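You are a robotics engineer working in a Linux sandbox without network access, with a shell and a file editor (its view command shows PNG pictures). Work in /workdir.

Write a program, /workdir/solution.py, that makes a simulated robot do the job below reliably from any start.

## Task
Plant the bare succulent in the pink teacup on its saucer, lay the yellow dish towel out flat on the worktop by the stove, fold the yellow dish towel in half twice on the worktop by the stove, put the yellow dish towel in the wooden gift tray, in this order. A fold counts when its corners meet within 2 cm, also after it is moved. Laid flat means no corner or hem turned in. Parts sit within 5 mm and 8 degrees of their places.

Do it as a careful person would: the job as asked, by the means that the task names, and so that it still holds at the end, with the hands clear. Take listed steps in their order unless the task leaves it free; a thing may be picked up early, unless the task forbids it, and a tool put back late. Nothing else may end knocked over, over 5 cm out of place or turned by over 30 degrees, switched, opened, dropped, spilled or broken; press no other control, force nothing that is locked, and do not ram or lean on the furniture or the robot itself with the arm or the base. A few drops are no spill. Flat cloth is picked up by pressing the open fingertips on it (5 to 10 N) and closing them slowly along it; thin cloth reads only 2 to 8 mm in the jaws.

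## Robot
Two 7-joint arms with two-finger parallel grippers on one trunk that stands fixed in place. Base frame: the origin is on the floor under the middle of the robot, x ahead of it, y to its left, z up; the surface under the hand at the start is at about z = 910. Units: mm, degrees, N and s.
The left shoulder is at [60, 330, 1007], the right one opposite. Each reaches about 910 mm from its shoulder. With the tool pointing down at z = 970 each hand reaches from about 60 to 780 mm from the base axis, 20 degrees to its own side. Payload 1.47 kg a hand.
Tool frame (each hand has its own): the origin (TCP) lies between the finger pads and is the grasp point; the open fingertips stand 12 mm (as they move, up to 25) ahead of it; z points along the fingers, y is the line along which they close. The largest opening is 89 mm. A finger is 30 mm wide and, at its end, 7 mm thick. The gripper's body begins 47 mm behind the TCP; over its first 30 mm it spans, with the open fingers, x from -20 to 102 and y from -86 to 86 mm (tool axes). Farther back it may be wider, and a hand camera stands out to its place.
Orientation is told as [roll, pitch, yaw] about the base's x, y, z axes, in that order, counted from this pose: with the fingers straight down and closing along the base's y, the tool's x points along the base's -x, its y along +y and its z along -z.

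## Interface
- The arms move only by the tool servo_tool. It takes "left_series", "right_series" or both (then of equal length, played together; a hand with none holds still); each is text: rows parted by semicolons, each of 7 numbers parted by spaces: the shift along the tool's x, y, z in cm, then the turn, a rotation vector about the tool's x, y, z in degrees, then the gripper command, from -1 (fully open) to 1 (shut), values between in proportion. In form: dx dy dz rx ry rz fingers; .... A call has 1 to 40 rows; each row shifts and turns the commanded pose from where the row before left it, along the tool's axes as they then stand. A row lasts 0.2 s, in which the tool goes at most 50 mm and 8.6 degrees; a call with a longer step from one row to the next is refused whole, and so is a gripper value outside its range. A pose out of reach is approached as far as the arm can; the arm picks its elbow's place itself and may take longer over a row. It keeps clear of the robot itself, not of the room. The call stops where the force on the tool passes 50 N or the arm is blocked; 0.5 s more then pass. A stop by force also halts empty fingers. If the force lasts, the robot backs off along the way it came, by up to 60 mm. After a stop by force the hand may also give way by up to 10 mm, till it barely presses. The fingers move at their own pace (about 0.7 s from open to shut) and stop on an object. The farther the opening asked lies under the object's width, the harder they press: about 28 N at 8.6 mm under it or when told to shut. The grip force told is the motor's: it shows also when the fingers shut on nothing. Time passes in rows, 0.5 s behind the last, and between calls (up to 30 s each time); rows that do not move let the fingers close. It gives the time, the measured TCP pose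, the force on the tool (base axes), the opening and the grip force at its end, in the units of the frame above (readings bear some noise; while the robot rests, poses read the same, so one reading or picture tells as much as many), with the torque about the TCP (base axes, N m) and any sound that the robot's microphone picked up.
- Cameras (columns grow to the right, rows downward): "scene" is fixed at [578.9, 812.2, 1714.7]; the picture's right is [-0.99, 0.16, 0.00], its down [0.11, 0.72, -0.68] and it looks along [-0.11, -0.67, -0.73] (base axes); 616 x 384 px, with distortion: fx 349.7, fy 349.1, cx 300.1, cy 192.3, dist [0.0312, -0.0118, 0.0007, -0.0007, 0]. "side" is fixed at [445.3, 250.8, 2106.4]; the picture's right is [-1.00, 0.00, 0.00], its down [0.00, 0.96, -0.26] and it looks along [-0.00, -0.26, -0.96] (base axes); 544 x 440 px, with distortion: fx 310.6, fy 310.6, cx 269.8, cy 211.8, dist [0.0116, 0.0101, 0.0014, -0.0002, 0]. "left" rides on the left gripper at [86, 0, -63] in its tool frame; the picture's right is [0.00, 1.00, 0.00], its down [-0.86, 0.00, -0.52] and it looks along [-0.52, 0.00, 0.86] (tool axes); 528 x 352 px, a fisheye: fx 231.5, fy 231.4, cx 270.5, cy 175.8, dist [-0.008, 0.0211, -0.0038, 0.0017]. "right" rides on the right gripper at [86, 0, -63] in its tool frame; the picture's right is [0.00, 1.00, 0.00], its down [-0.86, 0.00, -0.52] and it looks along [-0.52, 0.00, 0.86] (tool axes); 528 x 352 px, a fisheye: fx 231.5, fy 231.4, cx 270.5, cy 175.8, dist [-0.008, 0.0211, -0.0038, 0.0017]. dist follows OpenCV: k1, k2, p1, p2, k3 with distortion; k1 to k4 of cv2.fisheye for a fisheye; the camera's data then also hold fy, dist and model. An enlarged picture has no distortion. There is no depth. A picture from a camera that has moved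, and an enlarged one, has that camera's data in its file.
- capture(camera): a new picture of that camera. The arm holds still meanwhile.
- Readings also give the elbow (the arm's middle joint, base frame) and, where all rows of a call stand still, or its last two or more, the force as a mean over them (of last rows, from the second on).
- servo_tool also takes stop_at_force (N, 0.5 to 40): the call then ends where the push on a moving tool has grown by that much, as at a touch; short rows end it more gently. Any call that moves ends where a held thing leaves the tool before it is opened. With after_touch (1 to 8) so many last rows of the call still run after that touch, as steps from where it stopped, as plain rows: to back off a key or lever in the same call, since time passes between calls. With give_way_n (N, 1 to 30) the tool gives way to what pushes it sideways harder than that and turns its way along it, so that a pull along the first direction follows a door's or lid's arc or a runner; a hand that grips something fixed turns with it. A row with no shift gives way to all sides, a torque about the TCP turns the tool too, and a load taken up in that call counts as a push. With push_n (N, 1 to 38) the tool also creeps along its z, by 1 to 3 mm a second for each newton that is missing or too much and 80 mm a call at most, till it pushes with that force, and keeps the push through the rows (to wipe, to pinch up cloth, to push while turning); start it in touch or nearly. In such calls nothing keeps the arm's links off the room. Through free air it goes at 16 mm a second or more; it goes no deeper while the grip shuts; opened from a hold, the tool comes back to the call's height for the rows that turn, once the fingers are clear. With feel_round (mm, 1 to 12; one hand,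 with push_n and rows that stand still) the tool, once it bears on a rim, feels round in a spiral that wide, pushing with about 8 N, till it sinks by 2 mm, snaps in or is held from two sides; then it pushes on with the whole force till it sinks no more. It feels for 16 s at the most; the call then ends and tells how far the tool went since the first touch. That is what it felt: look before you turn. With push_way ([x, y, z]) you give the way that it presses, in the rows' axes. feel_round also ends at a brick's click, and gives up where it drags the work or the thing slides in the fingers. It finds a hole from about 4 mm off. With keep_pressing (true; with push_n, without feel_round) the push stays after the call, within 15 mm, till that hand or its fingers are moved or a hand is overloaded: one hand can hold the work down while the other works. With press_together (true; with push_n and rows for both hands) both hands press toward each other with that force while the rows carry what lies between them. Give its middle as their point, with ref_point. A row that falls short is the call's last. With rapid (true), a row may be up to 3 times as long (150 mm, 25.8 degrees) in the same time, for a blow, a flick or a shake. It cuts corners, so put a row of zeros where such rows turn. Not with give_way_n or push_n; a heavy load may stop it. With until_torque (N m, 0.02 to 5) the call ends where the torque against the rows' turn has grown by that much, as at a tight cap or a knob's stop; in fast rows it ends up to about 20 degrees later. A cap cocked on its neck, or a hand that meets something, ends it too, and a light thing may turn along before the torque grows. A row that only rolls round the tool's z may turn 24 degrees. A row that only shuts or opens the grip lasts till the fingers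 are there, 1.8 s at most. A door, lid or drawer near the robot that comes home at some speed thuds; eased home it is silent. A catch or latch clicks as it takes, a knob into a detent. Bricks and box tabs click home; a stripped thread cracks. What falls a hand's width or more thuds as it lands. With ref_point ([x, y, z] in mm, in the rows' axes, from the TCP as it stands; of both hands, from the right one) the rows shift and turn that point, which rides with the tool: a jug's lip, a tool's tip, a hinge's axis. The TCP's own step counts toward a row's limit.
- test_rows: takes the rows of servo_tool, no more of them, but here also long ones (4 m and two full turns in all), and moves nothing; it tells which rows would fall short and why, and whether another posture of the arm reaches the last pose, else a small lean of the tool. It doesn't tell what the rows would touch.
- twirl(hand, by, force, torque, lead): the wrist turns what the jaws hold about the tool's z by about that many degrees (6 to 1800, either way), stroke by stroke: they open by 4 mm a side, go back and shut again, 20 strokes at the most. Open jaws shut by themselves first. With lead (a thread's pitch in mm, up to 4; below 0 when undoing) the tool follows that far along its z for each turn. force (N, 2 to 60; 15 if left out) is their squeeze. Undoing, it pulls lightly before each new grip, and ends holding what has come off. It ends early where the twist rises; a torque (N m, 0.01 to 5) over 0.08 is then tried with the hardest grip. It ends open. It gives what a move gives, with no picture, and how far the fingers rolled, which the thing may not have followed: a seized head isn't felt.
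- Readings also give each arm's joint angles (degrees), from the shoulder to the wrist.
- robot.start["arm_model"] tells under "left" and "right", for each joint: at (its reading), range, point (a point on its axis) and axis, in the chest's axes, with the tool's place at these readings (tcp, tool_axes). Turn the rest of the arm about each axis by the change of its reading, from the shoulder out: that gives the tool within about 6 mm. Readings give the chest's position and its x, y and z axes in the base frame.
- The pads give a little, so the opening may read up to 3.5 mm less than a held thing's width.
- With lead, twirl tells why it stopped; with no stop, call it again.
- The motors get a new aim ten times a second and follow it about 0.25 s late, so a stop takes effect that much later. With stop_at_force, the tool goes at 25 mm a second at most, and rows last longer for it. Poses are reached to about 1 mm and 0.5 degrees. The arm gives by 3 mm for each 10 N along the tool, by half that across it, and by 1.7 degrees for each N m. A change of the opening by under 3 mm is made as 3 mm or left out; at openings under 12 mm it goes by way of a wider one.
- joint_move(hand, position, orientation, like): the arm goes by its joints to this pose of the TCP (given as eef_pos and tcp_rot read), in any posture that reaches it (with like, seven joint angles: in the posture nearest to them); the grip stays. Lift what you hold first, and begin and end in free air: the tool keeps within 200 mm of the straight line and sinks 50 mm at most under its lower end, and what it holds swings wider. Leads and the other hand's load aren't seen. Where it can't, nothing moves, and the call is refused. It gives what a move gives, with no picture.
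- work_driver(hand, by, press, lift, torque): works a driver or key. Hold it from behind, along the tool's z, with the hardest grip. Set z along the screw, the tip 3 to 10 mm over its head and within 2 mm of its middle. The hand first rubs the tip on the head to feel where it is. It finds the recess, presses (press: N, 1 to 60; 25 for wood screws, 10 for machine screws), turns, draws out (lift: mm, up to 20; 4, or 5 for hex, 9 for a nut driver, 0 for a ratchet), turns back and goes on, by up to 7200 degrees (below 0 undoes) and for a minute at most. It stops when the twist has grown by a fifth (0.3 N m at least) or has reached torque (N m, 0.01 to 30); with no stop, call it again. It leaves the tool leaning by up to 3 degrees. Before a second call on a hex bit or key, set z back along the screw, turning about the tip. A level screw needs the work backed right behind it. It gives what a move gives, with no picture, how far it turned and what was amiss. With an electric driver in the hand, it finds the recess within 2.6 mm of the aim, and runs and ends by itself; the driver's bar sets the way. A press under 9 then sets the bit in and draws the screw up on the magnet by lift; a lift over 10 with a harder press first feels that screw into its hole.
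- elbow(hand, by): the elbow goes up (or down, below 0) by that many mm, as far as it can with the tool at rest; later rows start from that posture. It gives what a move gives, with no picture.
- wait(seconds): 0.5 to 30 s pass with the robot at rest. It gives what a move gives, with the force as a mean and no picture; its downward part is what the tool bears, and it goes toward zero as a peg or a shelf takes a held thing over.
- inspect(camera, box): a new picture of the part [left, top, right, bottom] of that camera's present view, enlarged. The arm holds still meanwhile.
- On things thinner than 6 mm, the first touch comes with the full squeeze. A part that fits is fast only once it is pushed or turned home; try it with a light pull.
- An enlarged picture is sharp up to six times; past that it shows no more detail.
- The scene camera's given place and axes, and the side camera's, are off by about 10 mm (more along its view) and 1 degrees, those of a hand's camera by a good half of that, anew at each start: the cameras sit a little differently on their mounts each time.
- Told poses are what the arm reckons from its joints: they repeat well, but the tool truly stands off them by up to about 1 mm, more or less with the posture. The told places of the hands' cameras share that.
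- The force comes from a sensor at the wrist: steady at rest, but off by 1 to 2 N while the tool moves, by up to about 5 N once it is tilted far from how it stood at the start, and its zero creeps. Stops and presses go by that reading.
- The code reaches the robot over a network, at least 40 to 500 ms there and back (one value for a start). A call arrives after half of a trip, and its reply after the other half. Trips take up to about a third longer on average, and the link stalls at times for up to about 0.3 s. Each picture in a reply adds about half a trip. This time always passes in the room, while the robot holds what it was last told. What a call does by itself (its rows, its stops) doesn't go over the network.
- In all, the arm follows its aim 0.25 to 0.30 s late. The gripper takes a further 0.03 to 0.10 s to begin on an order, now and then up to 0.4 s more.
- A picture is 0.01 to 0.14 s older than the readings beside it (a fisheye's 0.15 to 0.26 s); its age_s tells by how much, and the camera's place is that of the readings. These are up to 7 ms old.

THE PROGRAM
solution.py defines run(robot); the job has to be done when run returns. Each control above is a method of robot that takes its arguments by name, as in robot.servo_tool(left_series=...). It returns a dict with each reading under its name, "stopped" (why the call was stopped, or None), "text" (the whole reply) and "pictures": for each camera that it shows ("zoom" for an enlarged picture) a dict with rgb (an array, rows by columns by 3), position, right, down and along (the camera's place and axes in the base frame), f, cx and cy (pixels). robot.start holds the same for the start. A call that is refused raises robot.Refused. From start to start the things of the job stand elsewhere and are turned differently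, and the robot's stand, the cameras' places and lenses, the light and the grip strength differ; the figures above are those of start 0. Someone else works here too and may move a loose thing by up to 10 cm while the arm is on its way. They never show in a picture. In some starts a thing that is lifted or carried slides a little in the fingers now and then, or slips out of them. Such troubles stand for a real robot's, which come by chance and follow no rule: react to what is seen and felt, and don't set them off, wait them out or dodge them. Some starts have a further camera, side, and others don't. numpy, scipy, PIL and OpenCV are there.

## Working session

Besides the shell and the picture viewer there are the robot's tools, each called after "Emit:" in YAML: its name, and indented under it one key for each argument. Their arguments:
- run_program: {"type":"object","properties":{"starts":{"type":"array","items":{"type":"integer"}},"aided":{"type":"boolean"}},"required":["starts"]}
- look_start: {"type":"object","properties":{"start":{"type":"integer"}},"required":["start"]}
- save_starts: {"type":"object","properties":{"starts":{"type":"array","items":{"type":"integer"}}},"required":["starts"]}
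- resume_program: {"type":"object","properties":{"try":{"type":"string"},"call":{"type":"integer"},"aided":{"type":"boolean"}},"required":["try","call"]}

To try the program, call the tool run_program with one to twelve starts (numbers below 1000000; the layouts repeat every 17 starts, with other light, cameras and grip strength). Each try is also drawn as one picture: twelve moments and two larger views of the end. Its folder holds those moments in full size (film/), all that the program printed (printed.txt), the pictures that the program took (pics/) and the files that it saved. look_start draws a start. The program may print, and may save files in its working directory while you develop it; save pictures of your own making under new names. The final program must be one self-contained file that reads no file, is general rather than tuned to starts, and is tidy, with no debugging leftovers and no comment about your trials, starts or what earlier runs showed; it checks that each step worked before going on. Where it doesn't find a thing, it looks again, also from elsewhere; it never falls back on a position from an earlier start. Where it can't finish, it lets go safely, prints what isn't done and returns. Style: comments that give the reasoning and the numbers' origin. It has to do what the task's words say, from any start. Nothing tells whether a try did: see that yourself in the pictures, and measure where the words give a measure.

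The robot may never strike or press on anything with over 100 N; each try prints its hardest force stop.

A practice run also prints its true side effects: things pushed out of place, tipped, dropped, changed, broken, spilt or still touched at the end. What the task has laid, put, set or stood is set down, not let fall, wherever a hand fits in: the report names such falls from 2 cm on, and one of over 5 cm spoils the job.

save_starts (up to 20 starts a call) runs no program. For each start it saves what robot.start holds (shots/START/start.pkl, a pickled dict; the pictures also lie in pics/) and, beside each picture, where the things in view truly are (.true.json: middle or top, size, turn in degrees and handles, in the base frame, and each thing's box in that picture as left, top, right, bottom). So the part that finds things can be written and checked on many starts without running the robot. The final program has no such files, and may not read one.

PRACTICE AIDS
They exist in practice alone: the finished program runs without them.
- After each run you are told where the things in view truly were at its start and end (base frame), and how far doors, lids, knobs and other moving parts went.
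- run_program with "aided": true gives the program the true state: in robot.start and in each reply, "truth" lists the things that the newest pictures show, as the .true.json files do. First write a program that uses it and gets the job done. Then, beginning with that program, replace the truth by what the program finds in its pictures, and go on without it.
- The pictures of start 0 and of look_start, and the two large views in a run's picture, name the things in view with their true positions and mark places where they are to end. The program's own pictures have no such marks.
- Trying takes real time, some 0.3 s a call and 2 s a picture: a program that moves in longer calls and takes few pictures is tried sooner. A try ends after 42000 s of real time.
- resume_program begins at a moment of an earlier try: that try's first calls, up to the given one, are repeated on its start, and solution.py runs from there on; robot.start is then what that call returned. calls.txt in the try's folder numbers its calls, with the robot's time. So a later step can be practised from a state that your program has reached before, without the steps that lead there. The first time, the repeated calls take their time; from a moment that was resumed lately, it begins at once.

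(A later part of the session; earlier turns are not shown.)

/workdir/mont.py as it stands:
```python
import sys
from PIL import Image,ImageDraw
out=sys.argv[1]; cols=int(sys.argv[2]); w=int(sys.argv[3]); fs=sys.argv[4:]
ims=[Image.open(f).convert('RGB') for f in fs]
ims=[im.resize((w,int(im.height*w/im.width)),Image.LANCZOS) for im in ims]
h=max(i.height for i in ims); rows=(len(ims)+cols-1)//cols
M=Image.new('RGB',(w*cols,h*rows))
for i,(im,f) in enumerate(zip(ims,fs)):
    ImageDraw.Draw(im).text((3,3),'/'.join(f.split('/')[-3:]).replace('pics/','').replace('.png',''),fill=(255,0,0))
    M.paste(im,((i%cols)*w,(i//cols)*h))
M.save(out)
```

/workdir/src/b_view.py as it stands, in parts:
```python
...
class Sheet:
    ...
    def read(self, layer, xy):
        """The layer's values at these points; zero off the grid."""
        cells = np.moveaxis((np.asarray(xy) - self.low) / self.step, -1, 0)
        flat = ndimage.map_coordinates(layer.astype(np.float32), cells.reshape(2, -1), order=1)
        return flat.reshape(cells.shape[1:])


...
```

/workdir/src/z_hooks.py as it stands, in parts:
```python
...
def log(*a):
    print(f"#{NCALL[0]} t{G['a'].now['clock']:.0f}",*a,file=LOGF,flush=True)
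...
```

Emit:
run_program:
  starts: [20,22,24,28,31,17,23,25,33,32,19,26]
  aided: true

```text
start 20: the program ran to its end; ended at 904 s after 435 calls; force stops 0; side effects: gift towel is still touched; picture: runs/056_start20/film.png
truly, at the start (base frame, mm): small pink saucer middle [609.0, -307.0, 919.0], turned -119.0 degrees; pink teacup middle [682.0, -174.0, 936.0], turned 177.0 degrees; bare succulent middle [657.0, -434.0, 945.0], turned 106.0 degrees; yellow dish towel middle [588.0, -21.0, 935.0], its own corners [[465.0, 30.0, 925.0], [568.0, 74.0, 912.0], [693.0, -127.0, 911.0], [529.0, 4.0, 932.0]], 20% lying open; worktop by the stove top [510.0, 0.0, 910.0], turned -90.0 degrees; tray top [496.0, 391.0, 917.0], turned -96.0 degrees; green trellis dome middle [308.0, -550.0, 948.0], turned -90.0 degrees; blue trellis hoop middle [526.0, -550.0, 918.0], turned -90.0 degrees
truly, at the end (base frame, mm): small pink saucer middle [609.0, -307.0, 919.0], turned -119.0 degrees; pink teacup middle [602.0, -306.0, 941.0], turned 165.0 degrees; bare succulent middle [611.0, -307.0, 962.0], turned 119.0 degrees; yellow dish towel middle [335.0, 24.0, 920.0], its own corners [[469.0, 112.0, 912.0], [282.0, 263.0, 911.0], [509.0, -84.0, 911.0], [253.0, -173.0, 948.0]], 50% lying open; worktop by the stove top [510.0, 0.0, 910.0], turned -90.0 degrees; tray top [630.0, 394.0, 917.0], turned -90.0 degrees; green trellis dome middle [308.0, -550.0, 948.0], turned -90.0 degrees
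planted 2.2 1.4 tilt 0 0 s422 s527 s231 no:55/0.75 TURN-90 no:50/0.75 AGAIN(w:the hem does not stick out far enough) no:54/0.79 AGAIN(w:the hem does not stick out far enough) no:53/0.79 TURN-90 no:53/0.78 TURN90 no:58/0.8 relayX no:13/0.93 TURN90 no:17/0.86 relay PRESS FLAT:7/1.0 f1BAD(242,320,9)[13/21] AGAIN(pack:the fold's corners do not meet) short! short! short! s344 short! short! short! s359 s516 CAP end[] t904 rt4121

start 22: the program ran to its end; ended at 631 s after 355 calls; force stops 0; side effects: none; picture: runs/056_start22/film.png
truly, at the start (base frame, mm): small pink saucer middle [478.0, -195.0, 919.0], turned -143.0 degrees; pink teacup middle [673.0, -338.0, 936.0], turned -73.0 degrees; bare succulent middle [443.0, -350.0, 945.0], turned 54.0 degrees; yellow dish towel middle [697.0, 7.0, 936.0], its own corners [[591.0, 99.0, 918.0], [681.0, 80.0, 913.0], [789.0, -67.0, 911.0], [615.0, 38.0, 945.0]], 17% lying open; worktop by the stove top [510.0, 0.0, 910.0], turned -90.0 degrees; tray top [524.0, 473.0, 917.0], turned -102.0 degrees
truly, at the end (base frame, mm): small pink saucer middle [560.0, -287.0, 919.0], turned -157.0 degrees; pink teacup middle [562.0, -295.0, 941.0], turned -68.0 degrees; bare succulent middle [559.0, -287.0, 962.0], turned 62.0 degrees; yellow dish towel middle [527.0, 470.0, 920.0], its own corners [[405.0, 412.0, 925.0], [404.0, 418.0, 920.0], [408.0, 416.0, 918.0], [406.0, 423.0, 925.0]], 27% lying open; worktop by the stove top [510.0, 0.0, 910.0], turned -90.0 degrees; tray top [528.0, 471.0, 917.0], turned -102.0 degrees; green trellis dome middle [308.0, -550.0, 948.0], turned -90.0 degrees; sweet pea seedling middle [257.0, -670.0, 951.0], turned -90.0 degrees; wooden gift tray middle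 [528.0, 471.0, 930.0], turned -102.0 degrees; blue trellis hoop middle [526.0, -550.0, 918.0], turned -90.0 degrees; sweet pea seedling middle [257.0, -742.0, 951.0], turned -90.0 degrees; old red saucepan middle [402.0, -675.0, 962.0], turned -90.0 degrees
The job is done.
planted 1.4 0.5 tilt 0 0 short! short! short! s482 AGAIN(through:the towel slipped out) s528 s290 no:7/0.98 relay FLAT:8/1.0 f1ok(231,323,4)[7/3] f2ok(161,240,8)[7/10/9/10/6/6] f2ok(168,235,7)[3/11/7/9/8/7] in planted 1.4 0.5 tilt 0 0 end[4/11/7/10/8/7] t631 rt3139

start 24: the program ran to its end; ended at 558 s after 289 calls; force stops 0; side effects: none; picture: runs/056_start24/film.png
truly, at the start (base frame, mm): small pink saucer middle [514.0, -314.0, 919.0], turned -149.0 degrees; pink teacup middle [670.0, -245.0, 936.0], turned 99.0 degrees; bare succulent middle [644.0, -418.0, 945.0], turned 96.0 degrees; yellow dish towel middle [607.0, -28.0, 936.0], its own corners [[554.0, 73.0, 924.0], [644.0, 48.0, 928.0], [630.0, -159.0, 911.0], [563.0, 46.0, 941.0]], 18% lying open; worktop by the stove top [510.0, 0.0, 910.0], turned -90.0 degrees; tray top [516.0, 366.0, 917.0], turned -96.0 degrees; wooden gift tray middle [516.0, 366.0, 930.0], turned -96.0 degrees
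truly, at the end (base frame, mm): small pink saucer middle [513.0, -314.0, 919.0], turned -149.0 degrees; pink teacup middle [512.0, -305.0, 941.0], turned 92.0 degrees; bare succulent middle [513.0, -312.0, 962.0], turned 107.0 degrees; yellow dish towel middle [516.0, 370.0, 922.0], its own corners [[407.0, 296.0, 924.0], [406.0, 299.0, 920.0], [405.0, 299.0, 918.0], [408.0, 304.0, 925.0]], 27% lying open; worktop by the stove top [510.0, 0.0, 910.0], turned -90.0 degrees; tray top [515.0, 368.0, 917.0], turned -96.0 degrees; green trellis dome middle [308.0, -550.0, 948.0], turned -90.0 degrees; sweet pea seedling middle [257.0, -670.0, 951.0], turned -90.0 degrees; wooden gift tray middle [515.0, 368.0, 930.0], turned -96.0 degrees; blue trellis hoop middle [526.0, -550.0, 918.0], turned -90.0 degrees; sweet pea seedling middle [257.0, -742.0, 951.0], turned -90.0 degrees; old red saucepan middle [402.0, -675.0, 962.0], turned -90.0 degrees
The job is done.
planted 0.7 2.1 tilt 0 0 s508 s274 no:11/0.88 relay FLAT:9/1.0 f1ok(234,324,4)[3/5] f2ok(162,234,11)[3/7/5/11/7/8] f2ok(169,239,6)[2/8/5/9/7/7] in planted 0.7 2.1 tilt 0 0 end[2/8/5/9/7/7] t558 rt2446

start 28: the program ran to its end; ended at 582 s after 296 calls; force stops 0; side effects: none; picture: runs/056_start28/film.png
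truly, at the start (base frame, mm): small pink saucer middle [480.0, -69.0, 919.0], turned 14.0 degrees; pink teacup middle [714.0, -118.0, 936.0], turned -39.0 degrees; bare succulent middle [625.0, -257.0, 945.0], turned -15.0 degrees; yellow dish towel middle [609.0, 65.0, 934.0], its own corners [[550.0, 208.0, 920.0], [635.0, 139.0, 911.0], [649.0, -49.0, 911.0], [567.0, 116.0, 917.0]], 20% lying open; worktop by the stove top [510.0, 100.0, 910.0], turned -90.0 degrees; tray top [567.0, 504.0, 917.0], turned -117.0 degrees; beaded cane middle [462.0, -795.0, 1060.0], turned -90.0 degrees; old red saucepan middle [402.0, -575.0, 962.0], turned -90.0 degrees; beaded cane middle [462.0, -845.0, 1060.0], turned -90.0 degrees; beaded cane middle [462.0, -895.0, 1060.0], turned -90.0 degrees; trellis leaflet middle [716.0, -610.0, 1043.0], turned -90.0 degrees; sweet pea seedling middle [257.0, -642.0, 951.0], turned -90.0 degrees; blue trellis hoop middle [526.0, -450.0, 918.0], turned -90.0 degrees; sweet pea seedling middle [257.0, -570.0, 951.0], turned -90.0 degrees; sweet pea seedling middle [257.0, -714.0, 951.0], turned -90.0 degrees; cane rack middle [462.0, -870.0, 930.0], turned -90.0 degrees
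truly, at the end (base frame, mm): small pink saucer middle [530.0, -285.0, 919.0], turned -12.0 degrees; pink teacup middle [535.0, -292.0, 941.0], turned -52.0 degrees; bare succulent middle [530.0, -286.0, 962.0], turned -16.0 degrees; yellow dish towel middle [565.0, 507.0, 920.0], its own corners [[436.0, 483.0, 920.0], [437.0, 490.0, 919.0], [436.0, 488.0, 918.0], [438.0, 489.0, 923.0]], 27% lying open; worktop by the stove top [510.0, 100.0, 910.0], turned -90.0 degrees; tray top [566.0, 506.0, 917.0], turned -117.0 degrees; green trellis dome middle [308.0, -450.0, 948.0], turned -90.0 degrees; sweet pea seedling middle [257.0, -570.0, 951.0], turned -90.0 degrees; sweet pea seedling middle [257.0, -642.0, 951.0], turned -90.0 degrees; old red saucepan middle [402.0, -575.0, 962.0], turned -90.0 degrees; blue trellis hoop middle [526.0, -450.0, 918.0], turned -90.0 degrees; sweet pea seedling middle [257.0, -714.0, 951.0], turned -90.0 degrees; wooden gift tray middle [566.0, 506.0, 930.0], turned -117.0 degrees
The job is done.
planted 0.5 1.2 tilt 0 0 short! short! short! short! s523 s285 no:12/0.91 relay FLAT:7/1.0 f1ok(232,326,6)[3/4] f2ok(167,241,8)[3/4/9/6/7/7] f2ok(169,237,6)[2/6/7/5/5/4] in planted 0.5 1.2 tilt 0 0 end[2/7/7/5/5/4] t582 rt2640

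start 31: the program ran to its end; ended at 470 s after 273 calls; force stops 0; side effects: none; picture: runs/056_start31/film.png
truly, at the start (base frame, mm): small pink saucer middle [530.0, -300.0, 919.0], turned -102.0 degrees; pink teacup middle [710.0, -205.0, 936.0], turned 29.0 degrees; bare succulent middle [694.0, -392.0, 945.0], turned -165.0 degrees; yellow dish towel middle [658.0, 31.0, 936.0], its own corners [[548.0, 137.0, 911.0], [660.0, 102.0, 911.0], [727.0, -74.0, 911.0], [605.0, 76.0, 954.0]], 19% lying open; worktop by the stove top [510.0, 0.0, 910.0], turned -90.0 degrees; tray top [566.0, 410.0, 917.0], turned -92.0 degrees; green trellis dome middle [308.0, -550.0, 948.0], turned -90.0 degrees; sweet pea seedling middle [257.0, -670.0, 951.0], turned -90.0 degrees; old red saucepan middle [402.0, -675.0, 962.0], turned -90.0 degrees; sweet pea seedling middle [257.0, -742.0, 951.0], turned -90.0 degrees; sweet pea seedling middle [257.0, -814.0, 951.0], turned -90.0 degrees; beaded cane middle [462.0, -895.0, 1060.0], turned -90.0 degrees; blue trellis hoop middle [526.0, -550.0, 918.0], turned -90.0 degrees; yellow ball finial middle [252.0, -882.0, 929.0], turned -90.0 degrees; beaded cane middle [462.0, -945.0, 1060.0], turned -90.0 degrees; beaded cane middle [462.0, -995.0, 1060.0], turned -90.0 degrees
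truly, at the end (base frame, mm): small pink saucer middle [532.0, -299.0, 919.0], turned -102.0 degrees; pink teacup middle [541.0, -296.0, 941.0], turned 24.0 degrees; bare succulent middle [532.0, -301.0, 962.0], turned -157.0 degrees; yellow dish towel middle [574.0, 422.0, 926.0], its own corners [[469.0, 333.0, 922.0], [539.0, 507.0, 918.0], [470.0, 330.0, 918.0], [471.0, 329.0, 919.0]], 26% lying open; worktop by the stove top [510.0, 0.0, 910.0], turned -90.0 degrees; tray top [563.0, 408.0, 917.0], turned -92.0 degrees; green trellis dome middle [308.0, -550.0, 948.0], turned -90.0 degrees; sweet pea seedling middle [257.0, -670.0, 951.0], turned -90.0 degrees; wooden gift tray middle [563.0, 408.0, 930.0], turned -92.0 degrees; blue trellis hoop middle [526.0, -550.0, 918.0], turned -90.0 degrees; sweet pea seedling middle [257.0, -742.0, 951.0], turned -90.0 degrees; old red saucepan middle [402.0, -675.0, 962.0], turned -90.0 degrees
The job is done.
AGAIN(reach:stopped in row 2 (right hand): the force on t) planted 1.0 1.5 tilt 0 0 s532 s294 FLAT:7/0.99 f1ok(231,324,5)[8/6] f2ok(168,234,5)[7/2/8/4/5/7] f2ok(173,240,7)[5/1/5] in planted 1.0 1.5 tilt 0 0 end[5/1/5] t470 rt2140

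start 17: the program ran to its end; ended at 629 s after 347 calls; force stops 0; side effects: none; picture: runs/056_start17/film.png
truly, at the start (base frame, mm): small pink saucer middle [423.0, -154.0, 919.0], turned -49.0 degrees; pink teacup middle [636.0, -259.0, 936.0], turned -49.0 degrees; bare succulent middle [704.0, -349.0, 945.0], turned -71.0 degrees; yellow dish towel middle [620.0, 68.0, 939.0], its own corners [[582.0, 206.0, 922.0], [647.0, 153.0, 911.0], [676.0, -35.0, 911.0], [571.0, 126.0, 948.0]], 17% lying open; worktop by the stove top [510.0, 0.0, 910.0], turned -90.0 degrees; tray top [571.0, 393.0, 917.0], turned -112.0 degrees
truly, at the end (base frame, mm): small pink saucer middle [560.0, -359.0, 919.0], turned -78.0 degrees; pink teacup middle [566.0, -367.0, 941.0], turned -60.0 degrees; bare succulent middle [560.0, -359.0, 962.0], turned -74.0 degrees; yellow dish towel middle [560.0, 387.0, 922.0], its own corners [[433.0, 352.0, 923.0], [433.0, 357.0, 920.0], [432.0, 358.0, 918.0], [436.0, 360.0, 924.0]], 27% lying open; worktop by the stove top [510.0, 0.0, 910.0], turned -90.0 degrees; tray top [570.0, 393.0, 917.0], turned -111.0 degrees; green trellis dome middle [308.0, -550.0, 948.0], turned -90.0 degrees; sweet pea seedling middle [257.0, -670.0, 951.0], turned -90.0 degrees; blue trellis hoop middle [526.0, -550.0, 918.0], turned -90.0 degrees; wooden gift tray middle [570.0, 393.0, 930.0], turned -111.0 degrees; old red saucepan middle [402.0, -675.0, 962.0], turned -90.0 degrees
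The job is done.
planted 1.5 1.5 tilt 0 0 s494 short! short! short! s569 s236 PRESS no:20/0.85 relay FLAT:7/1.0 f1ok(230,324,4)[1/4] f2ok(167,236,7)[3/8/8/7/6/7] f2ok(168,234,6)[2/9/7/7/8/5] in planted 1.5 1.5 tilt 0 0 end[2/8/5/7/7/5] t629 rt2802

start 23: the program ran to its end; ended at 679 s after 368 calls; force stops 0; side effects: none; picture: runs/056_start23/film.png
truly, at the start (base frame, mm): small pink saucer middle [573.0, -280.0, 919.0], turned -95.0 degrees; pink teacup middle [707.0, -235.0, 936.0], turned 177.0 degrees; bare succulent middle [765.0, -419.0, 945.0], turned -141.0 degrees; yellow dish towel middle [598.0, -93.0, 933.0], its own corners [[492.0, 3.0, 922.0], [610.0, -12.0, 911.0], [667.0, -211.0, 911.0], [542.0, -77.0, 965.0]], 23% lying open; worktop by the stove top [510.0, -100.0, 910.0], turned -90.0 degrees; tray top [552.0, 306.0, 917.0], turned -117.0 degrees; green trellis dome middle [308.0, -650.0, 948.0], turned -90.0 degrees; sweet pea seedling middle [257.0, -770.0, 951.0], turned -90.0 degrees; sweet pea seedling middle [257.0, -842.0, 951.0], turned -90.0 degrees; wooden gift tray middle [552.0, 306.0, 930.0], turned -117.0 degrees; old red saucepan middle [402.0, -775.0, 962.0], turned -90.0 degrees
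truly, at the end (base frame, mm): small pink saucer middle [573.0, -280.0, 919.0], turned -95.0 degrees; pink teacup middle [562.0, -280.0, 941.0], turned 176.0 degrees; bare succulent middle [571.0, -281.0, 962.0], turned -7.0 degrees; yellow dish towel middle [547.0, 311.0, 921.0], its own corners [[417.0, 291.0, 922.0], [416.0, 295.0, 920.0], [417.0, 296.0, 918.0], [422.0, 290.0, 925.0]], 27% lying open; worktop by the stove top [510.0, -100.0, 910.0], turned -90.0 degrees; tray top [553.0, 308.0, 917.0], turned -118.0 degrees; green trellis dome middle [308.0, -650.0, 948.0], turned -90.0 degrees; wooden gift tray middle [553.0, 308.0, 930.0], turned -118.0 degrees
truly, parts that move: cooker oven dial turns from 0 (shut) to 260 (open) degrees: 0 at the start, 0 to 0 on the way, 0 at the end
The job is done.
AGAIN(bring:what the hand carried slipped out) LIES LIES planted 2.1 0.4 tilt 0 0 s467 short! short! short! s551 s243 no:11/0.94 relay FLAT:7/0.99 f1ok(234,322,9)[5/18] f2ok(166,234,11)[3/10/7/14/5/17] f2ok(166,235,6)[2/6/4/10/6/9] in planted 2.1 0.4 tilt 0 0 end[2/5/4/10/6/9] t679 rt2969

start 25: the program ran to its end; ended at 709 s after 403 calls; force stops 0; side effects: none; picture: runs/056_start25/film.png
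truly, at the start (base frame, mm): small pink saucer middle [561.0, -138.0, 919.0], turned -61.0 degrees; pink teacup middle [727.0, -345.0, 936.0], turned -78.0 degrees; bare succulent middle [475.0, -354.0, 945.0], turned -77.0 degrees; yellow dish towel middle [707.0, 34.0, 934.0], its own corners [[575.0, 76.0, 917.0], [676.0, 116.0, 926.0], [815.0, -34.0, 911.0], [635.0, 67.0, 951.0]], 22% lying open; worktop by the stove top [510.0, 0.0, 910.0], turned -90.0 degrees; tray top [564.0, 311.0, 917.0], turned -96.0 degrees; green trellis dome middle [308.0, -550.0, 948.0], turned -90.0 degrees; sweet pea seedling middle [257.0, -670.0, 951.0], turned -90.0 degrees; old red saucepan middle [402.0, -675.0, 962.0], turned -90.0 degrees; sweet pea seedling middle [257.0, -742.0, 951.0], turned -90.0 degrees; sweet pea seedling middle [257.0, -814.0, 951.0], turned -90.0 degrees; beaded cane middle [462.0, -895.0, 1060.0], turned -90.0 degrees; blue trellis hoop middle [526.0, -550.0, 918.0], turned -90.0 degrees; yellow ball finial middle [252.0, -882.0, 929.0], turned -90.0 degrees; beaded cane middle [462.0, -945.0, 1060.0], turned -90.0 degrees; beaded cane middle [462.0, -995.0, 1060.0], turned -90.0 degrees
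truly, at the end (base frame, mm): small pink saucer middle [559.0, -284.0, 919.0], turned -74.0 degrees; pink teacup middle [561.0, -293.0, 941.0], turned -72.0 degrees; bare succulent middle [559.0, -285.0, 962.0], turned -69.0 degrees; yellow dish towel middle [557.0, 307.0, 921.0], its own corners [[441.0, 244.0, 922.0], [438.0, 245.0, 921.0], [439.0, 248.0, 918.0], [441.0, 251.0, 924.0]], 26% lying open; worktop by the stove top [510.0, 0.0, 910.0], turned -90.0 degrees; tray top [564.0, 311.0, 917.0], turned -97.0 degrees; green trellis dome middle [308.0, -550.0, 948.0], turned -90.0 degrees; sweet pea seedling middle [257.0, -670.0, 951.0], turned -90.0 degrees; blue trellis hoop middle [526.0, -550.0, 918.0], turned -90.0 degrees; wooden gift tray middle [564.0, 311.0, 930.0], turned -97.0 degrees; sweet pea seedling middle [257.0, -742.0, 951.0], turned -90.0 degrees; old red saucepan middle [402.0, -675.0, 962.0], turned -90.0 degrees
The job is done.
planted 0.9 1.0 tilt 0 0 short! short! short! short! s352 s503 s196 no:38/0.63 short! short! short! s496 s270 no:13/0.99 relay FLAT:6/1.0 f1ok(229,324,6)[6/2] f2ok(163,237,6)[3/5/2/5/5/4] f2ok(168,236,4)[4/7/2/6/6/6] in planted 0.9 1.0 tilt 0 0 end[4/7/3/7/6/7] t709 rt3460

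start 33: the program ran to its end; ended at 590 s after 345 calls; force stops 0; side effects: none; picture: runs/056_start33/film.png
truly, at the start (base frame, mm): small pink saucer middle [427.0, -133.0, 919.0], turned 146.0 degrees; pink teacup middle [688.0, -170.0, 936.0], turned -91.0 degrees; bare succulent middle [637.0, -277.0, 945.0], turned -174.0 degrees; yellow dish towel middle [699.0, 71.0, 936.0], its own corners [[565.0, 125.0, 931.0], [665.0, 151.0, 926.0], [776.0, -11.0, 911.0], [623.0, 106.0, 959.0]], 18% lying open; worktop by the stove top [510.0, 50.0, 910.0], turned -90.0 degrees; tray top [542.0, 518.0, 917.0], turned -92.0 degrees
truly, at the end (base frame, mm): small pink saucer middle [530.0, -282.0, 919.0], turned 117.0 degrees; pink teacup middle [529.0, -290.0, 941.0], turned -100.0 degrees; bare succulent middle [532.0, -280.0, 962.0], turned -173.0 degrees; yellow dish towel middle [540.0, 518.0, 920.0], its own corners [[429.0, 450.0, 923.0], [429.0, 451.0, 918.0], [428.0, 445.0, 920.0], [429.0, 445.0, 921.0]], 26% lying open; worktop by the stove top [510.0, 50.0, 910.0], turned -90.0 degrees; tray top [545.0, 518.0, 917.0], turned -92.0 degrees; green trellis dome middle [308.0, -500.0, 948.0], turned -90.0 degrees; sweet pea seedling middle [257.0, -620.0, 951.0], turned -90.0 degrees; blue trellis hoop middle [526.0, -500.0, 918.0], turned -90.0 degrees; sweet pea seedling middle [257.0, -692.0, 951.0], turned -90.0 degrees; old red saucepan middle [402.0, -625.0, 962.0], turned -90.0 degrees; wooden gift tray middle [545.0, 518.0, 930.0], turned -92.0 degrees; sweet pea seedling middle [257.0, -764.0, 951.0], turned -90.0 degrees
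truly, parts that move: middle back unit cupboard door turns from 0 (shut) to 94 (open) degrees: 0 at the start, 0 to 0 on the way, 0 at the end
The job is done.
planted 1.0 1.8 tilt 0 0 short! short! short! short! s471 short! short! short! short! s533 s246 PRESS no:17/0.93 relay FLAT:10/0.99 f1ok(232,323,6)[5/7] f2ok(166,234,5)[6/3/7/1/4/7] f2ok(167,240,8)[7/5/5/1/5/7] in planted 1.0 1.8 tilt 0 0 end[6/5/5/1/5/6] t590 rt2830

start 32: the program ran to its end; ended at 675 s after 323 calls; force stops 0; side effects: none; picture: runs/056_start32/film.png
truly, at the start (base frame, mm): small pink saucer middle [485.0, -186.0, 919.0], turned -130.0 degrees; pink teacup middle [701.0, -228.0, 936.0], turned -105.0 degrees; bare succulent middle [704.0, -326.0, 945.0], turned 126.0 degrees; yellow dish towel middle [654.0, -12.0, 933.0], its own corners [[543.0, 88.0, 917.0], [650.0, 83.0, 927.0], [745.0, -106.0, 911.0], [625.0, 52.0, 961.0]], 21% lying open; worktop by the stove top [510.0, 0.0, 910.0], turned -90.0 degrees; tray top [616.0, 467.0, 917.0], turned -94.0 degrees; green trellis dome middle [308.0, -550.0, 948.0], turned -90.0 degrees; sweet pea seedling middle [257.0, -670.0, 951.0], turned -90.0 degrees; old red saucepan middle [402.0, -675.0, 962.0], turned -90.0 degrees; sweet pea seedling middle [257.0, -742.0, 951.0], turned -90.0 degrees; sweet pea seedling middle [257.0, -814.0, 951.0], turned -90.0 degrees; beaded cane middle [462.0, -895.0, 1060.0], turned -90.0 degrees; blue trellis hoop middle [526.0, -550.0, 918.0], turned -90.0 degrees; beaded cane middle [462.0, -945.0, 1060.0], turned -90.0 degrees; yellow ball finial middle [252.0, -882.0, 929.0], turned -90.0 degrees; beaded cane middle [462.0, -995.0, 1060.0], turned -90.0 degrees
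truly, at the end (base frame, mm): small pink saucer middle [562.0, -285.0, 919.0], turned -144.0 degrees; pink teacup middle [559.0, -295.0, 941.0], turned -110.0 degrees; bare succulent middle [563.0, -288.0, 962.0], turned 138.0 degrees; yellow dish towel middle [616.0, 467.0, 920.0], its own corners [[506.0, 396.0, 925.0], [503.0, 403.0, 920.0], [502.0, 401.0, 918.0], [506.0, 404.0, 926.0]], 27% lying open; worktop by the stove top [510.0, 0.0, 910.0], turned -90.0 degrees; tray top [615.0, 469.0, 917.0], turned -94.0 degrees; green trellis dome middle [308.0, -550.0, 948.0], turned -90.0 degrees; sweet pea seedling middle [257.0, -670.0, 951.0], turned -90.0 degrees; blue trellis hoop middle [526.0, -550.0, 918.0], turned -90.0 degrees; old red saucepan middle [402.0, -675.0, 962.0], turned -90.0 degrees; wooden gift tray middle [615.0, 469.0, 930.0], turned -94.0 degrees
The job is done.
AGAIN(put_plant:the succulent is not in the jaws) planted 1.5 1.7 tilt 0 0 s530 s286 no:17/0.89 relay FLAT:8/1.0 f1ok(231,325,5)[4/4] f2ok(168,237,6)[4/6/10/9/8/7] f2ok(166,236,5)[3/7/8/7/8/5] in planted 1.5 1.7 tilt 0 0 end[3/8/9/9/9/6] t675 rt2713

start 19: the program ran to its end; ended at 553 s after 319 calls; force stops 0; side effects: none; picture: runs/056_start19/film.png
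truly, at the start (base frame, mm): small pink saucer middle [418.0, -210.0, 919.0], turned -13.0 degrees; pink teacup middle [634.0, -30.0, 936.0], turned 103.0 degrees; bare succulent middle [731.0, -265.0, 945.0], turned 56.0 degrees; yellow dish towel middle [704.0, 117.0, 937.0], its own corners [[592.0, 218.0, 916.0], [687.0, 194.0, 911.0], [765.0, 19.0, 911.0], [649.0, 173.0, 952.0]], 19% lying open; worktop by the stove top [510.0, 100.0, 910.0], turned -90.0 degrees; tray top [492.0, 490.0, 917.0], turned -96.0 degrees; old red saucepan middle [402.0, -575.0, 962.0], turned -90.0 degrees; beaded cane middle [462.0, -795.0, 1060.0], turned -90.0 degrees; sweet pea seedling middle [257.0, -570.0, 951.0], turned -90.0 degrees; sweet pea seedling middle [257.0, -642.0, 951.0], turned -90.0 degrees; green trellis dome middle [308.0, -450.0, 948.0], turned -90.0 degrees; beaded cane middle [462.0, -845.0, 1060.0], turned -90.0 degrees; sweet pea seedling middle [257.0, -714.0, 951.0], turned -90.0 degrees; blue trellis hoop middle [526.0, -450.0, 918.0], turned -90.0 degrees; beaded cane middle [462.0, -895.0, 1060.0], turned -90.0 degrees; yellow ball finial middle [252.0, -782.0, 929.0], turned -90.0 degrees
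truly, at the end (base frame, mm): small pink saucer middle [562.0, -290.0, 919.0], turned -27.0 degrees; pink teacup middle [562.0, -280.0, 941.0], turned 82.0 degrees; bare succulent middle [560.0, -290.0, 962.0], turned 61.0 degrees; yellow dish towel middle [501.0, 493.0, 920.0], its own corners [[386.0, 423.0, 922.0], [388.0, 425.0, 919.0], [386.0, 429.0, 918.0], [389.0, 433.0, 925.0]], 27% lying open; worktop by the stove top [510.0, 100.0, 910.0], turned -90.0 degrees; tray top [496.0, 493.0, 917.0], turned -96.0 degrees; green trellis dome middle [308.0, -450.0, 948.0], turned -90.0 degrees; sweet pea seedling middle [257.0, -570.0, 951.0], turned -90.0 degrees; sweet pea seedling middle [257.0, -642.0, 951.0], turned -90.0 degrees; old red saucepan middle [402.0, -575.0, 962.0], turned -90.0 degrees; wooden gift tray middle [496.0, 493.0, 930.0], turned -96.0 degrees; blue trellis hoop middle [526.0, -450.0, 918.0], turned -90.0 degrees; sweet pea seedling middle [257.0, -714.0, 951.0], turned -90.0 degrees
The job is done.
AGAIN(put_plant:the succulent is not in the jaws) planted 1.7 1.3 tilt 0 0 short! short! short! short! s544 s274 no:12/0.95 relay FLAT:5/1.0 f1ok(235,323,3)[1/7] f2ok(162,237,5)[2/7/4/9/6/7] f2ok(169,236,5)[3/9/5/7/7/8] in planted 1.7 1.3 tilt 0 0 end[4/10/4/8/7/10] t553 rt2495

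start 26: the program ran to its end; ended at 883 s after 474 calls; force stops 0; side effects: none; picture: runs/056_start26/film.png
truly, at the start (base frame, mm): small pink saucer middle [497.0, -260.0, 919.0], turned -95.0 degrees; pink teacup middle [699.0, -249.0, 936.0], turned -146.0 degrees; bare succulent middle [692.0, -499.0, 945.0], turned 149.0 degrees; yellow dish towel middle [605.0, -54.0, 935.0], its own corners [[531.0, 64.0, 937.0], [625.0, 32.0, 911.0], [653.0, -172.0, 911.0], [575.0, 33.0, 944.0]], 22% lying open; worktop by the stove top [510.0, -50.0, 910.0], turned -90.0 degrees; tray top [499.0, 310.0, 917.0], turned -84.0 degrees; wooden gift tray middle [499.0, 310.0, 930.0], turned -84.0 degrees
truly, at the end (base frame, mm): small pink saucer middle [557.0, -288.0, 919.0], turned -101.0 degrees; pink teacup middle [550.0, -293.0, 941.0], turned -158.0 degrees; bare succulent middle [557.0, -288.0, 962.0], turned 173.0 degrees; yellow dish towel middle [500.0, 309.0, 920.0], its own corners [[400.0, 225.0, 925.0], [400.0, 225.0, 918.0], [398.0, 220.0, 919.0], [400.0, 221.0, 921.0]], 27% lying open; worktop by the stove top [510.0, -50.0, 910.0], turned -90.0 degrees; tray top [498.0, 311.0, 917.0], turned -84.0 degrees; green trellis dome middle [308.0, -600.0, 948.0], turned -90.0 degrees; wooden gift tray middle [498.0, 311.0, 930.0], turned -84.0 degrees; sweet pea seedling middle [257.0, -720.0, 951.0], turned -90.0 degrees; blue trellis hoop middle [526.0, -600.0, 918.0], turned -90.0 degrees
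truly, parts that move: cooker oven dial turns from 0 (shut) to 260 (open) degrees: 0 at the start, 0 to 0 on the way, 0 at the end
The job is done.
AGAIN(put_cup:the teacup has been moved) AGAIN(bring:what the hand carried slipped out) planted 2.1 2.1 tilt 0 0 short! short! s423 s474 short! short! short! s499 s264 PRESS no:29/0.81 TURN90 no:28/0.84 AGAIN(w:the hem does not stick out far enough) no:35/0.84 AGAIN(w:the hem does not stick out far enough) no:33/0.85 TURN-90 no:32/0.85 relay FLAT:6/1.0 f1ok(232,325,6)[6/9] f2ok(165,233,6)[5/4/6/2/6/4] f2ok(168,236,3)[4/5/7/2/7/4] in planted 2.1 2.1 tilt 0 0 end[5/5/7/3/8/5] t883 rt3665
```

```bash
cd /workdir; grep -n "turn_folded\|take_hem\|corners\|measure\|STOP\|SHORT" runs/056_start31/log.txt | tail -14 | cut -c1-250; ls runs/056_start31/*.jpg | tail -8; grep -h SHORT runs/056_*/log.txt | cut -d"[" -f2 | sort | uniq -c; grep -h SHORT runs/056_start28/log.txt runs/056_start17/log.txt | cut -c1-420
```

```text
57:#167 t269 take_hem depth [18.2 16. ] span 270 w [1.9, 1.9] F [array([ 0. , -1.3,  0.3]), array([-0.3,  2.2, -0.4])] T 617,166,1 611,-143,8 188,-153,87 191,162,83 open 0.94 top 87 d 309 430 315 433 541 524
58:#174 t280 corners [ 248.1  161.1  245.  -154.1] T 250,162,1 249,-151,3 523,-154,213 524,155,209 open 0.63 top 213 d 313 345 309 344 468 460
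59:#180 t294 measure [229.7 321.1 230.8 324. ] hems [323, 229, 321, 230] X1 sl0 flaw 5.2 area 0.53 T 251,161,1 249,-152,1 245,-159,2 249,155,3 open 0.51 top 12 d 313 8 314 6 320 307
61:#188 t311 measure [323.2 231.9 322.6 232.7] hems [232, 323, 231, 322] X0 sl3 flaw 6.8 area 0.53 T 244,-100,1 556,-119,1 562,-123,2 250,-103,3 open 0.52 top 11 d 312 7 312 7 318 306
62:#188 t311 turn_folded 7/7
63:#198 t323 corners [ 174.   114.3  175.  -115.3] T 174,-109,-6 488,-111,1 494,-115,3 179,-111,2 open 0.5 top 6 d 314 7 315 9 320 309
64:#204 t332 take_hem depth [20.4 19.3] span 179 w [3.0, 3.0] F [array([ 0. , -1.2, -0.1]), array([-0.1,  2.2, -0.3])] T 188,-108,87 466,-116,1 473,-119,3 191,-112,85 open 0.46 top 87 d 291 7 293 5 297 287
65:#209 t334 corners [ 481.   110.7  476.  -118.3] T 283,-104,144 466,-116,1 473,-119,3 283,-108,139 open 0.34 top 144 d 232 7 233 6 237 229
66:#215 t348 measure [168.5 233.6 160.5 231.7] hems [231, 168, 233, 160] X1 sl2 flaw 4.5 area 0.27 T 473,-114,6 466,-116,1 473,-119,3 473,-115,4 open 0.26 top 17 d 8 7 4 2 5 7
68:#223 t365 measure [233.8 159.9 232.  165.6] hems [165, 233, 159, 232] X0 sl2 flaw 6.0 area 0.27 T 301,-79,6 298,-73,1 295,-79,3 300,-79,4 open 0.26 top 16 d 8 7 5 2 6 7
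69:#223 t365 turn_folded 7/2/8/5/6/7
72:#243 t405 corners [170.   83.8 174.  -73.3] T 177,-75,3 177,-72,-4 174,-78,-3 178,-78,2 open 0.26 top 17 d 7 6 6 3 7 8
73:#249 t414 take_hem depth [24.8 20.4] span 104 w [5.9, 3.3] F [array([ 0.5, -0.9, -0.2]), array([-0.6,  1.8,  0. ])] T 195,-76,77 199,-70,67 197,-79,72 198,-79,73 open 0.23 top 88 d 12 10 1 5 6 10
75:#258 t439 measure [240.  167.7 240.3 173.3] hems [173, 240, 167, 240] X0 sl-6 flaw 6.6 area 0.29 T 384,147,12 446,323,8 386,144,8 386,143,9 open 0.26 top 32 d 186 188 1 5 5 189
runs/056_start31/c0198_corner.jpg
runs/056_start31/c0207_corner.jpg
runs/056_start31/c0209_corner.jpg
runs/056_start31/c0215_fold.jpg
runs/056_start31/c0223_turn_folded.jpg
runs/056_start31/c0241_corner.jpg
runs/056_start31/c0243_corner.jpg
runs/056_start31/c0258_put_in.jpg
     13 'take_diagonal', 'w', 'take_tip', 'look', 'travel'] {'left': (array(
     28 'take_diagonal', 'w', 'take_tip', 'look', 'travel'] {'right': (array(
      2 'take_tip', 'w', 'pinch', 'go', 'travel'] {'right': (array(
#94 t168 SHORT ['take_diagonal', 'w', 'take_tip', 'look', 'travel'] {'right': (array([ 281.7,  131.6, 1090. ]), 90, array([  0. , -15.1]), 'at', array([ 303.5,   58.3, 1188.2]), 90, [-65.9, -41.3, 79.7, 62.7, 33.6, 121.1, 119.6])}
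#95 t169 SHORT ['take_diagonal', 'w', 'take_tip', 'look', 'travel'] {'right': (array([ 281.7,  131.6, 1026.8]), 90, array([  0. , -15.1]), 'at', array([ 304.1,   58.3, 1188.7]), 90, [-66.1, -41.3, 79.8, 62.6, 33.6, 121.0, 119.6])}
#96 t170 SHORT ['take_diagonal', 'w', 'take_tip', 'look', 'travel'] {'right': (array([ 281.7,  131.6, 1090. ]), 90, array([  0. , -15.1]), 'at', array([ 304.1,   58.3, 1188.6]), 90, [-66.1, -41.3, 79.8, 62.6, 33.6, 121.0, 119.6])}
#97 t172 SHORT ['take_diagonal', 'w', 'take_tip', 'look', 'travel'] {'right': (array([ 281.7,  131.6, 1026.8]), 90, array([  0. , -15.1]), 'at', array([ 304.1,   58.3, 1188.6]), 90, [-66.1, -41.3, 79.8, 62.6, 33.6, 121.0, 119.6])}
#138 t233 SHORT ['take_diagonal', 'w', 'take_tip', 'look', 'travel'] {'left': (array([ 314. , -120.2, 1026.8]), 270, array([-0. , 15.1]), 'at', array([ 328.3,  -74.5, 1162.8]), 270, [43.9, 13.9, 22.5, 67.2, -14.2, 108.1, 152.9])}
#139 t234 SHORT ['take_diagonal', 'w', 'take_tip', 'look', 'travel'] {'left': (array([ 314. , -120.2, 1090. ]), 270, array([-0. , 15.1]), 'at', array([ 328.1,  -74.6, 1161.8]), 270, [43.8, 13.8, 22.4, 67.5, -14.2, 107.9, 152.9])}
#140 t235 SHORT ['take_diagonal', 'w', 'take_tip', 'look', 'travel'] {'left': (array([ 314. , -120.2, 1026.8]), 270, array([-0. , 15.1]), 'at', array([ 328.1,  -74.6, 1161.9]), 270, [43.8, 13.8, 22.4, 67.5, -14.2, 107.9, 152.9])}
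```

```bash
cd /workdir && python3 mont.py v/m.png 4 390 $(ls runs/056_start31/*.jpg | tail -5) $(ls runs/056_start31/pics/*_left.png | tail -9 | head -7)
```

```text
(no output)
```

View /workdir/v/m.png

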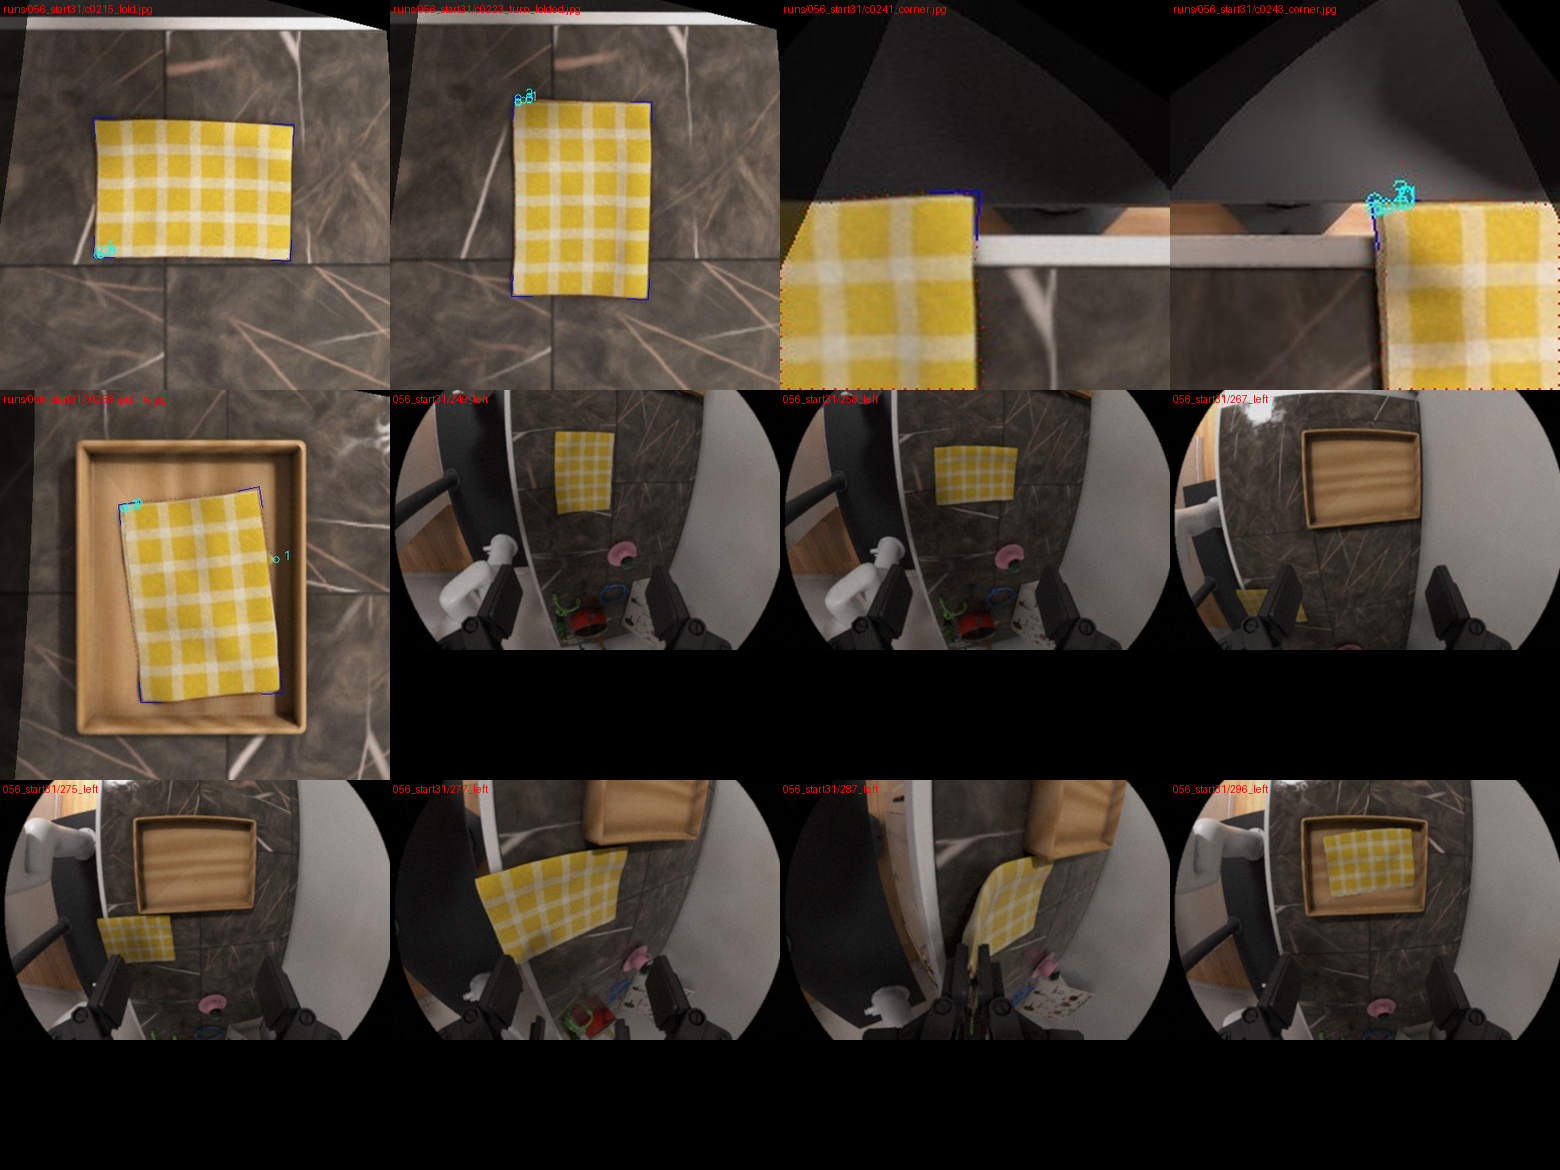

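```bash
cd /workdir && cat > t25.py <<'E'
import glob,re,numpy as np
R={1:[],2:[],4:[]}
for f in sorted(glob.glob('runs/05[136]_*/log.txt')):
    L=open(f).read().split('\n')
    for i,l in enumerate(L):
        m=re.search(r'take_hem depth \[(.*?)\] span (\d+) w \[(.*?), (.*?)\].* T (.*) open',l)
        if m:
            sp=int(m[2]); n=4 if sp<140 else 2 if sp<215 else 1
            pre=re.search(r'corners \[(.*?)\] T (.*) open',L[i-1])
            R[n].append((f[5:-8].replace('start',''),m[1],sp,float(m[3]),float(m[4]),m[5],pre and pre[2],pre and pre[1]))
for n in R:
    A=np.array([r[3:5] for r in R[n]]); print(n,len(A),[sorted(set(A[:,k].tolist())) for k in(0,1)])
for r in R[4]: print(r[0],r[1],r[2],r[3],r[4],'|',r[6],'|',r[5])
E
python3 t25.py
```

```text
1 72 [[1.5, 1.6, 1.7, 1.9, 2.0, 2.1, 2.2, 2.4], [1.5, 1.6, 1.7, 1.9, 2.0, 2.1, 2.2, 2.4, 2.7, 2.9]]
2 29 [[2.4, 2.6, 2.7, 2.8, 2.9, 3.0, 3.2], [2.6, 2.7, 2.8, 2.9, 3.0]]
4 27 [[4.3, 4.4, 4.5, 4.8, 5.6, 5.9, 6.0, 6.3, 6.4, 6.5, 6.8, 6.9, 7.2], [3.3, 4.3, 4.4, 4.5, 4.6, 4.8, 5.1, 6.5]]
051_10 25.6 24.8 104 4.5 4.5 | 169,82,2 172,75,-4 180,88,2 178,85,3 | 185,80,92 188,74,84 193,87,78 191,84,82
051_11 24.4 26.2 103 4.5 4.5 | 173,84,3 173,71,0 186,87,1 174,83,1 | 186,83,90 189,71,83 195,88,74 187,83,87
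051_12 22.5 23.7 101 4.4 4.8 | 172,80,6 174,71,2 186,82,3 179,84,5 | 187,79,90 190,71,81 196,82,73 191,84,81
051_14 24.8 24.8 107 4.4 4.4 | 170,78,2 175,73,-1 184,87,3 175,84,3 | 186,77,91 190,72,80 195,86,73 188,83,84
051_3 24.3 24.5 106 4.3 4.8 | 177,72,-10 172,81,5 174,83,4 185,85,1 | 188,72,83 184,79,92 186,83,88 193,85,77
051_5 21.2 27.5 99 4.5 5.1 | 178,82,6 173,69,-3 180,80,1 190,84,6 | 189,80,87 189,69,83 192,80,79 197,85,74
051_7 22.6 24.9 106 4.4 6.5 | 178,88,3 180,80,1 173,78,-8 174,83,7 | 190,89,83 193,82,77 192,80,78 185,83,91
053_1 23.7 25.9 103 7.2 4.6 | 173,-82,0 173,-74,-4 176,-76,-12 177,-77,4 | 187,-83,89 187,-74,88 186,-76,87 189,-77,89
053_10 22.7 22.6 107 5.9 4.5 | 173,-75,4 175,-81,5 175,-76,9 180,-74,-1 | 189,-75,84 189,-81,85 190,-76,86 193,-75,77
053_12 22.6 21.5 107 4.8 4.4 | 173,-71,-3 177,-81,-2 175,-74,1 178,-72,-3 | 186,-70,85 188,-79,84 187,-73,88 190,-71,78
053_13 22.6 20.4 103 6.3 4.3 | 177,-80,3 172,-66,5 177,-73,-4 176,-71,8 | 190,-79,84 186,-68,87 189,-72,81 188,-70,87
053_16 22.6 22.6 99 7.2 4.4 | 176,-69,-3 177,-64,3 176,-73,-1 173,-68,-2 | 190,-71,82 189,-64,88 188,-73,86 187,-69,86
053_2 23.7 25.9 104 5.6 4.3 | 175,-82,5 173,-70,-1 177,-76,-1 176,-70,7 | 188,-81,86 187,-69,86 190,-75,80 189,-69,87
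053_4 20.4 25.9 100 6.0 4.5 | 174,-72,5 185,-81,1 177,-78,1 172,-79,2 | 188,-72,88 194,-81,72 192,-78,79 188,-79,85
053_6 22.6 22.6 103 4.5 4.5 | 173,-74,-1 175,-60,-11 180,-68,-14 171,-51,3 | 187,-72,90 186,-59,88 188,-66,84 186,-47,93
053_9 24.8 24.5 104 5.6 4.4 | 173,-76,1 181,-71,-13 174,-71,-10 175,-81,-5 | 186,-75,92 188,-70,84 185,-71,89 186,-80,90
056_17 23.7 20.4 100 6.3 4.5 | 175,-82,-2 176,-75,-11 177,-77,-11 176,-73,3 | 186,-81,88 185,-74,89 186,-76,85 188,-72,89
056_19 23.7 23.7 100 6.5 4.4 | 174,-81,1 176,-79,-4 177,-78,-5 178,-74,9 | 190,-82,85 191,-79,82 191,-78,80 191,-74,85
056_22 24.8 21.9 97 6.4 4.4 | 177,-85,6 175,-78,1 179,-83,0 176,-74,6 | 188,-85,84 187,-78,83 191,-82,76 187,-74,88
056_23 27.1 27.  102 6.4 4.3 | 173,-77,0 174,-71,-10 176,-72,-11 182,-79,7 | 185,-77,89 184,-71,90 185,-72,86 189,-77,86
056_24 24.8 23.7 102 6.8 4.3 | 174,-80,5 177,-77,-6 178,-79,-12 178,-73,6 | 191,-82,81 191,-78,80 191,-80,78 193,-73,81
056_25 23.7 23.7 104 5.9 4.5 | 174,-78,-3 172,-76,-5 182,-76,-16 173,-73,4 | 185,-78,90 185,-76,89 186,-75,85 186,-73,91
056_26 23.7 25.9 105 5.9 4.3 | 176,-76,3 178,-75,-8 174,-78,-6 175,-78,-4 | 189,-74,87 190,-74,81 187,-78,86 188,-78,87
056_28 24.8 21.6 104 6.8 4.4 | 177,-81,0 178,-71,-10 179,-75,-13 177,-76,5 | 190,-80,85 188,-72,86 189,-75,83 189,-75,87
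056_31 24.8 20.4 104 5.9 3.3 | 177,-75,3 177,-72,-4 174,-78,-3 178,-78,2 | 195,-76,77 199,-70,67 197,-79,72 198,-79,73
056_32 23.7 21.5 105 6.9 4.3 | 175,-82,4 177,-70,-9 176,-76,-12 176,-75,5 | 188,-81,85 188,-72,85 188,-75,83 189,-74,86
056_33 24.8 23.6 104 5.6 4.5 | 175,-77,3 179,-74,-11 176,-80,-8 174,-81,0 | 188,-77,89 187,-74,85 186,-81,87 187,-81,88
```

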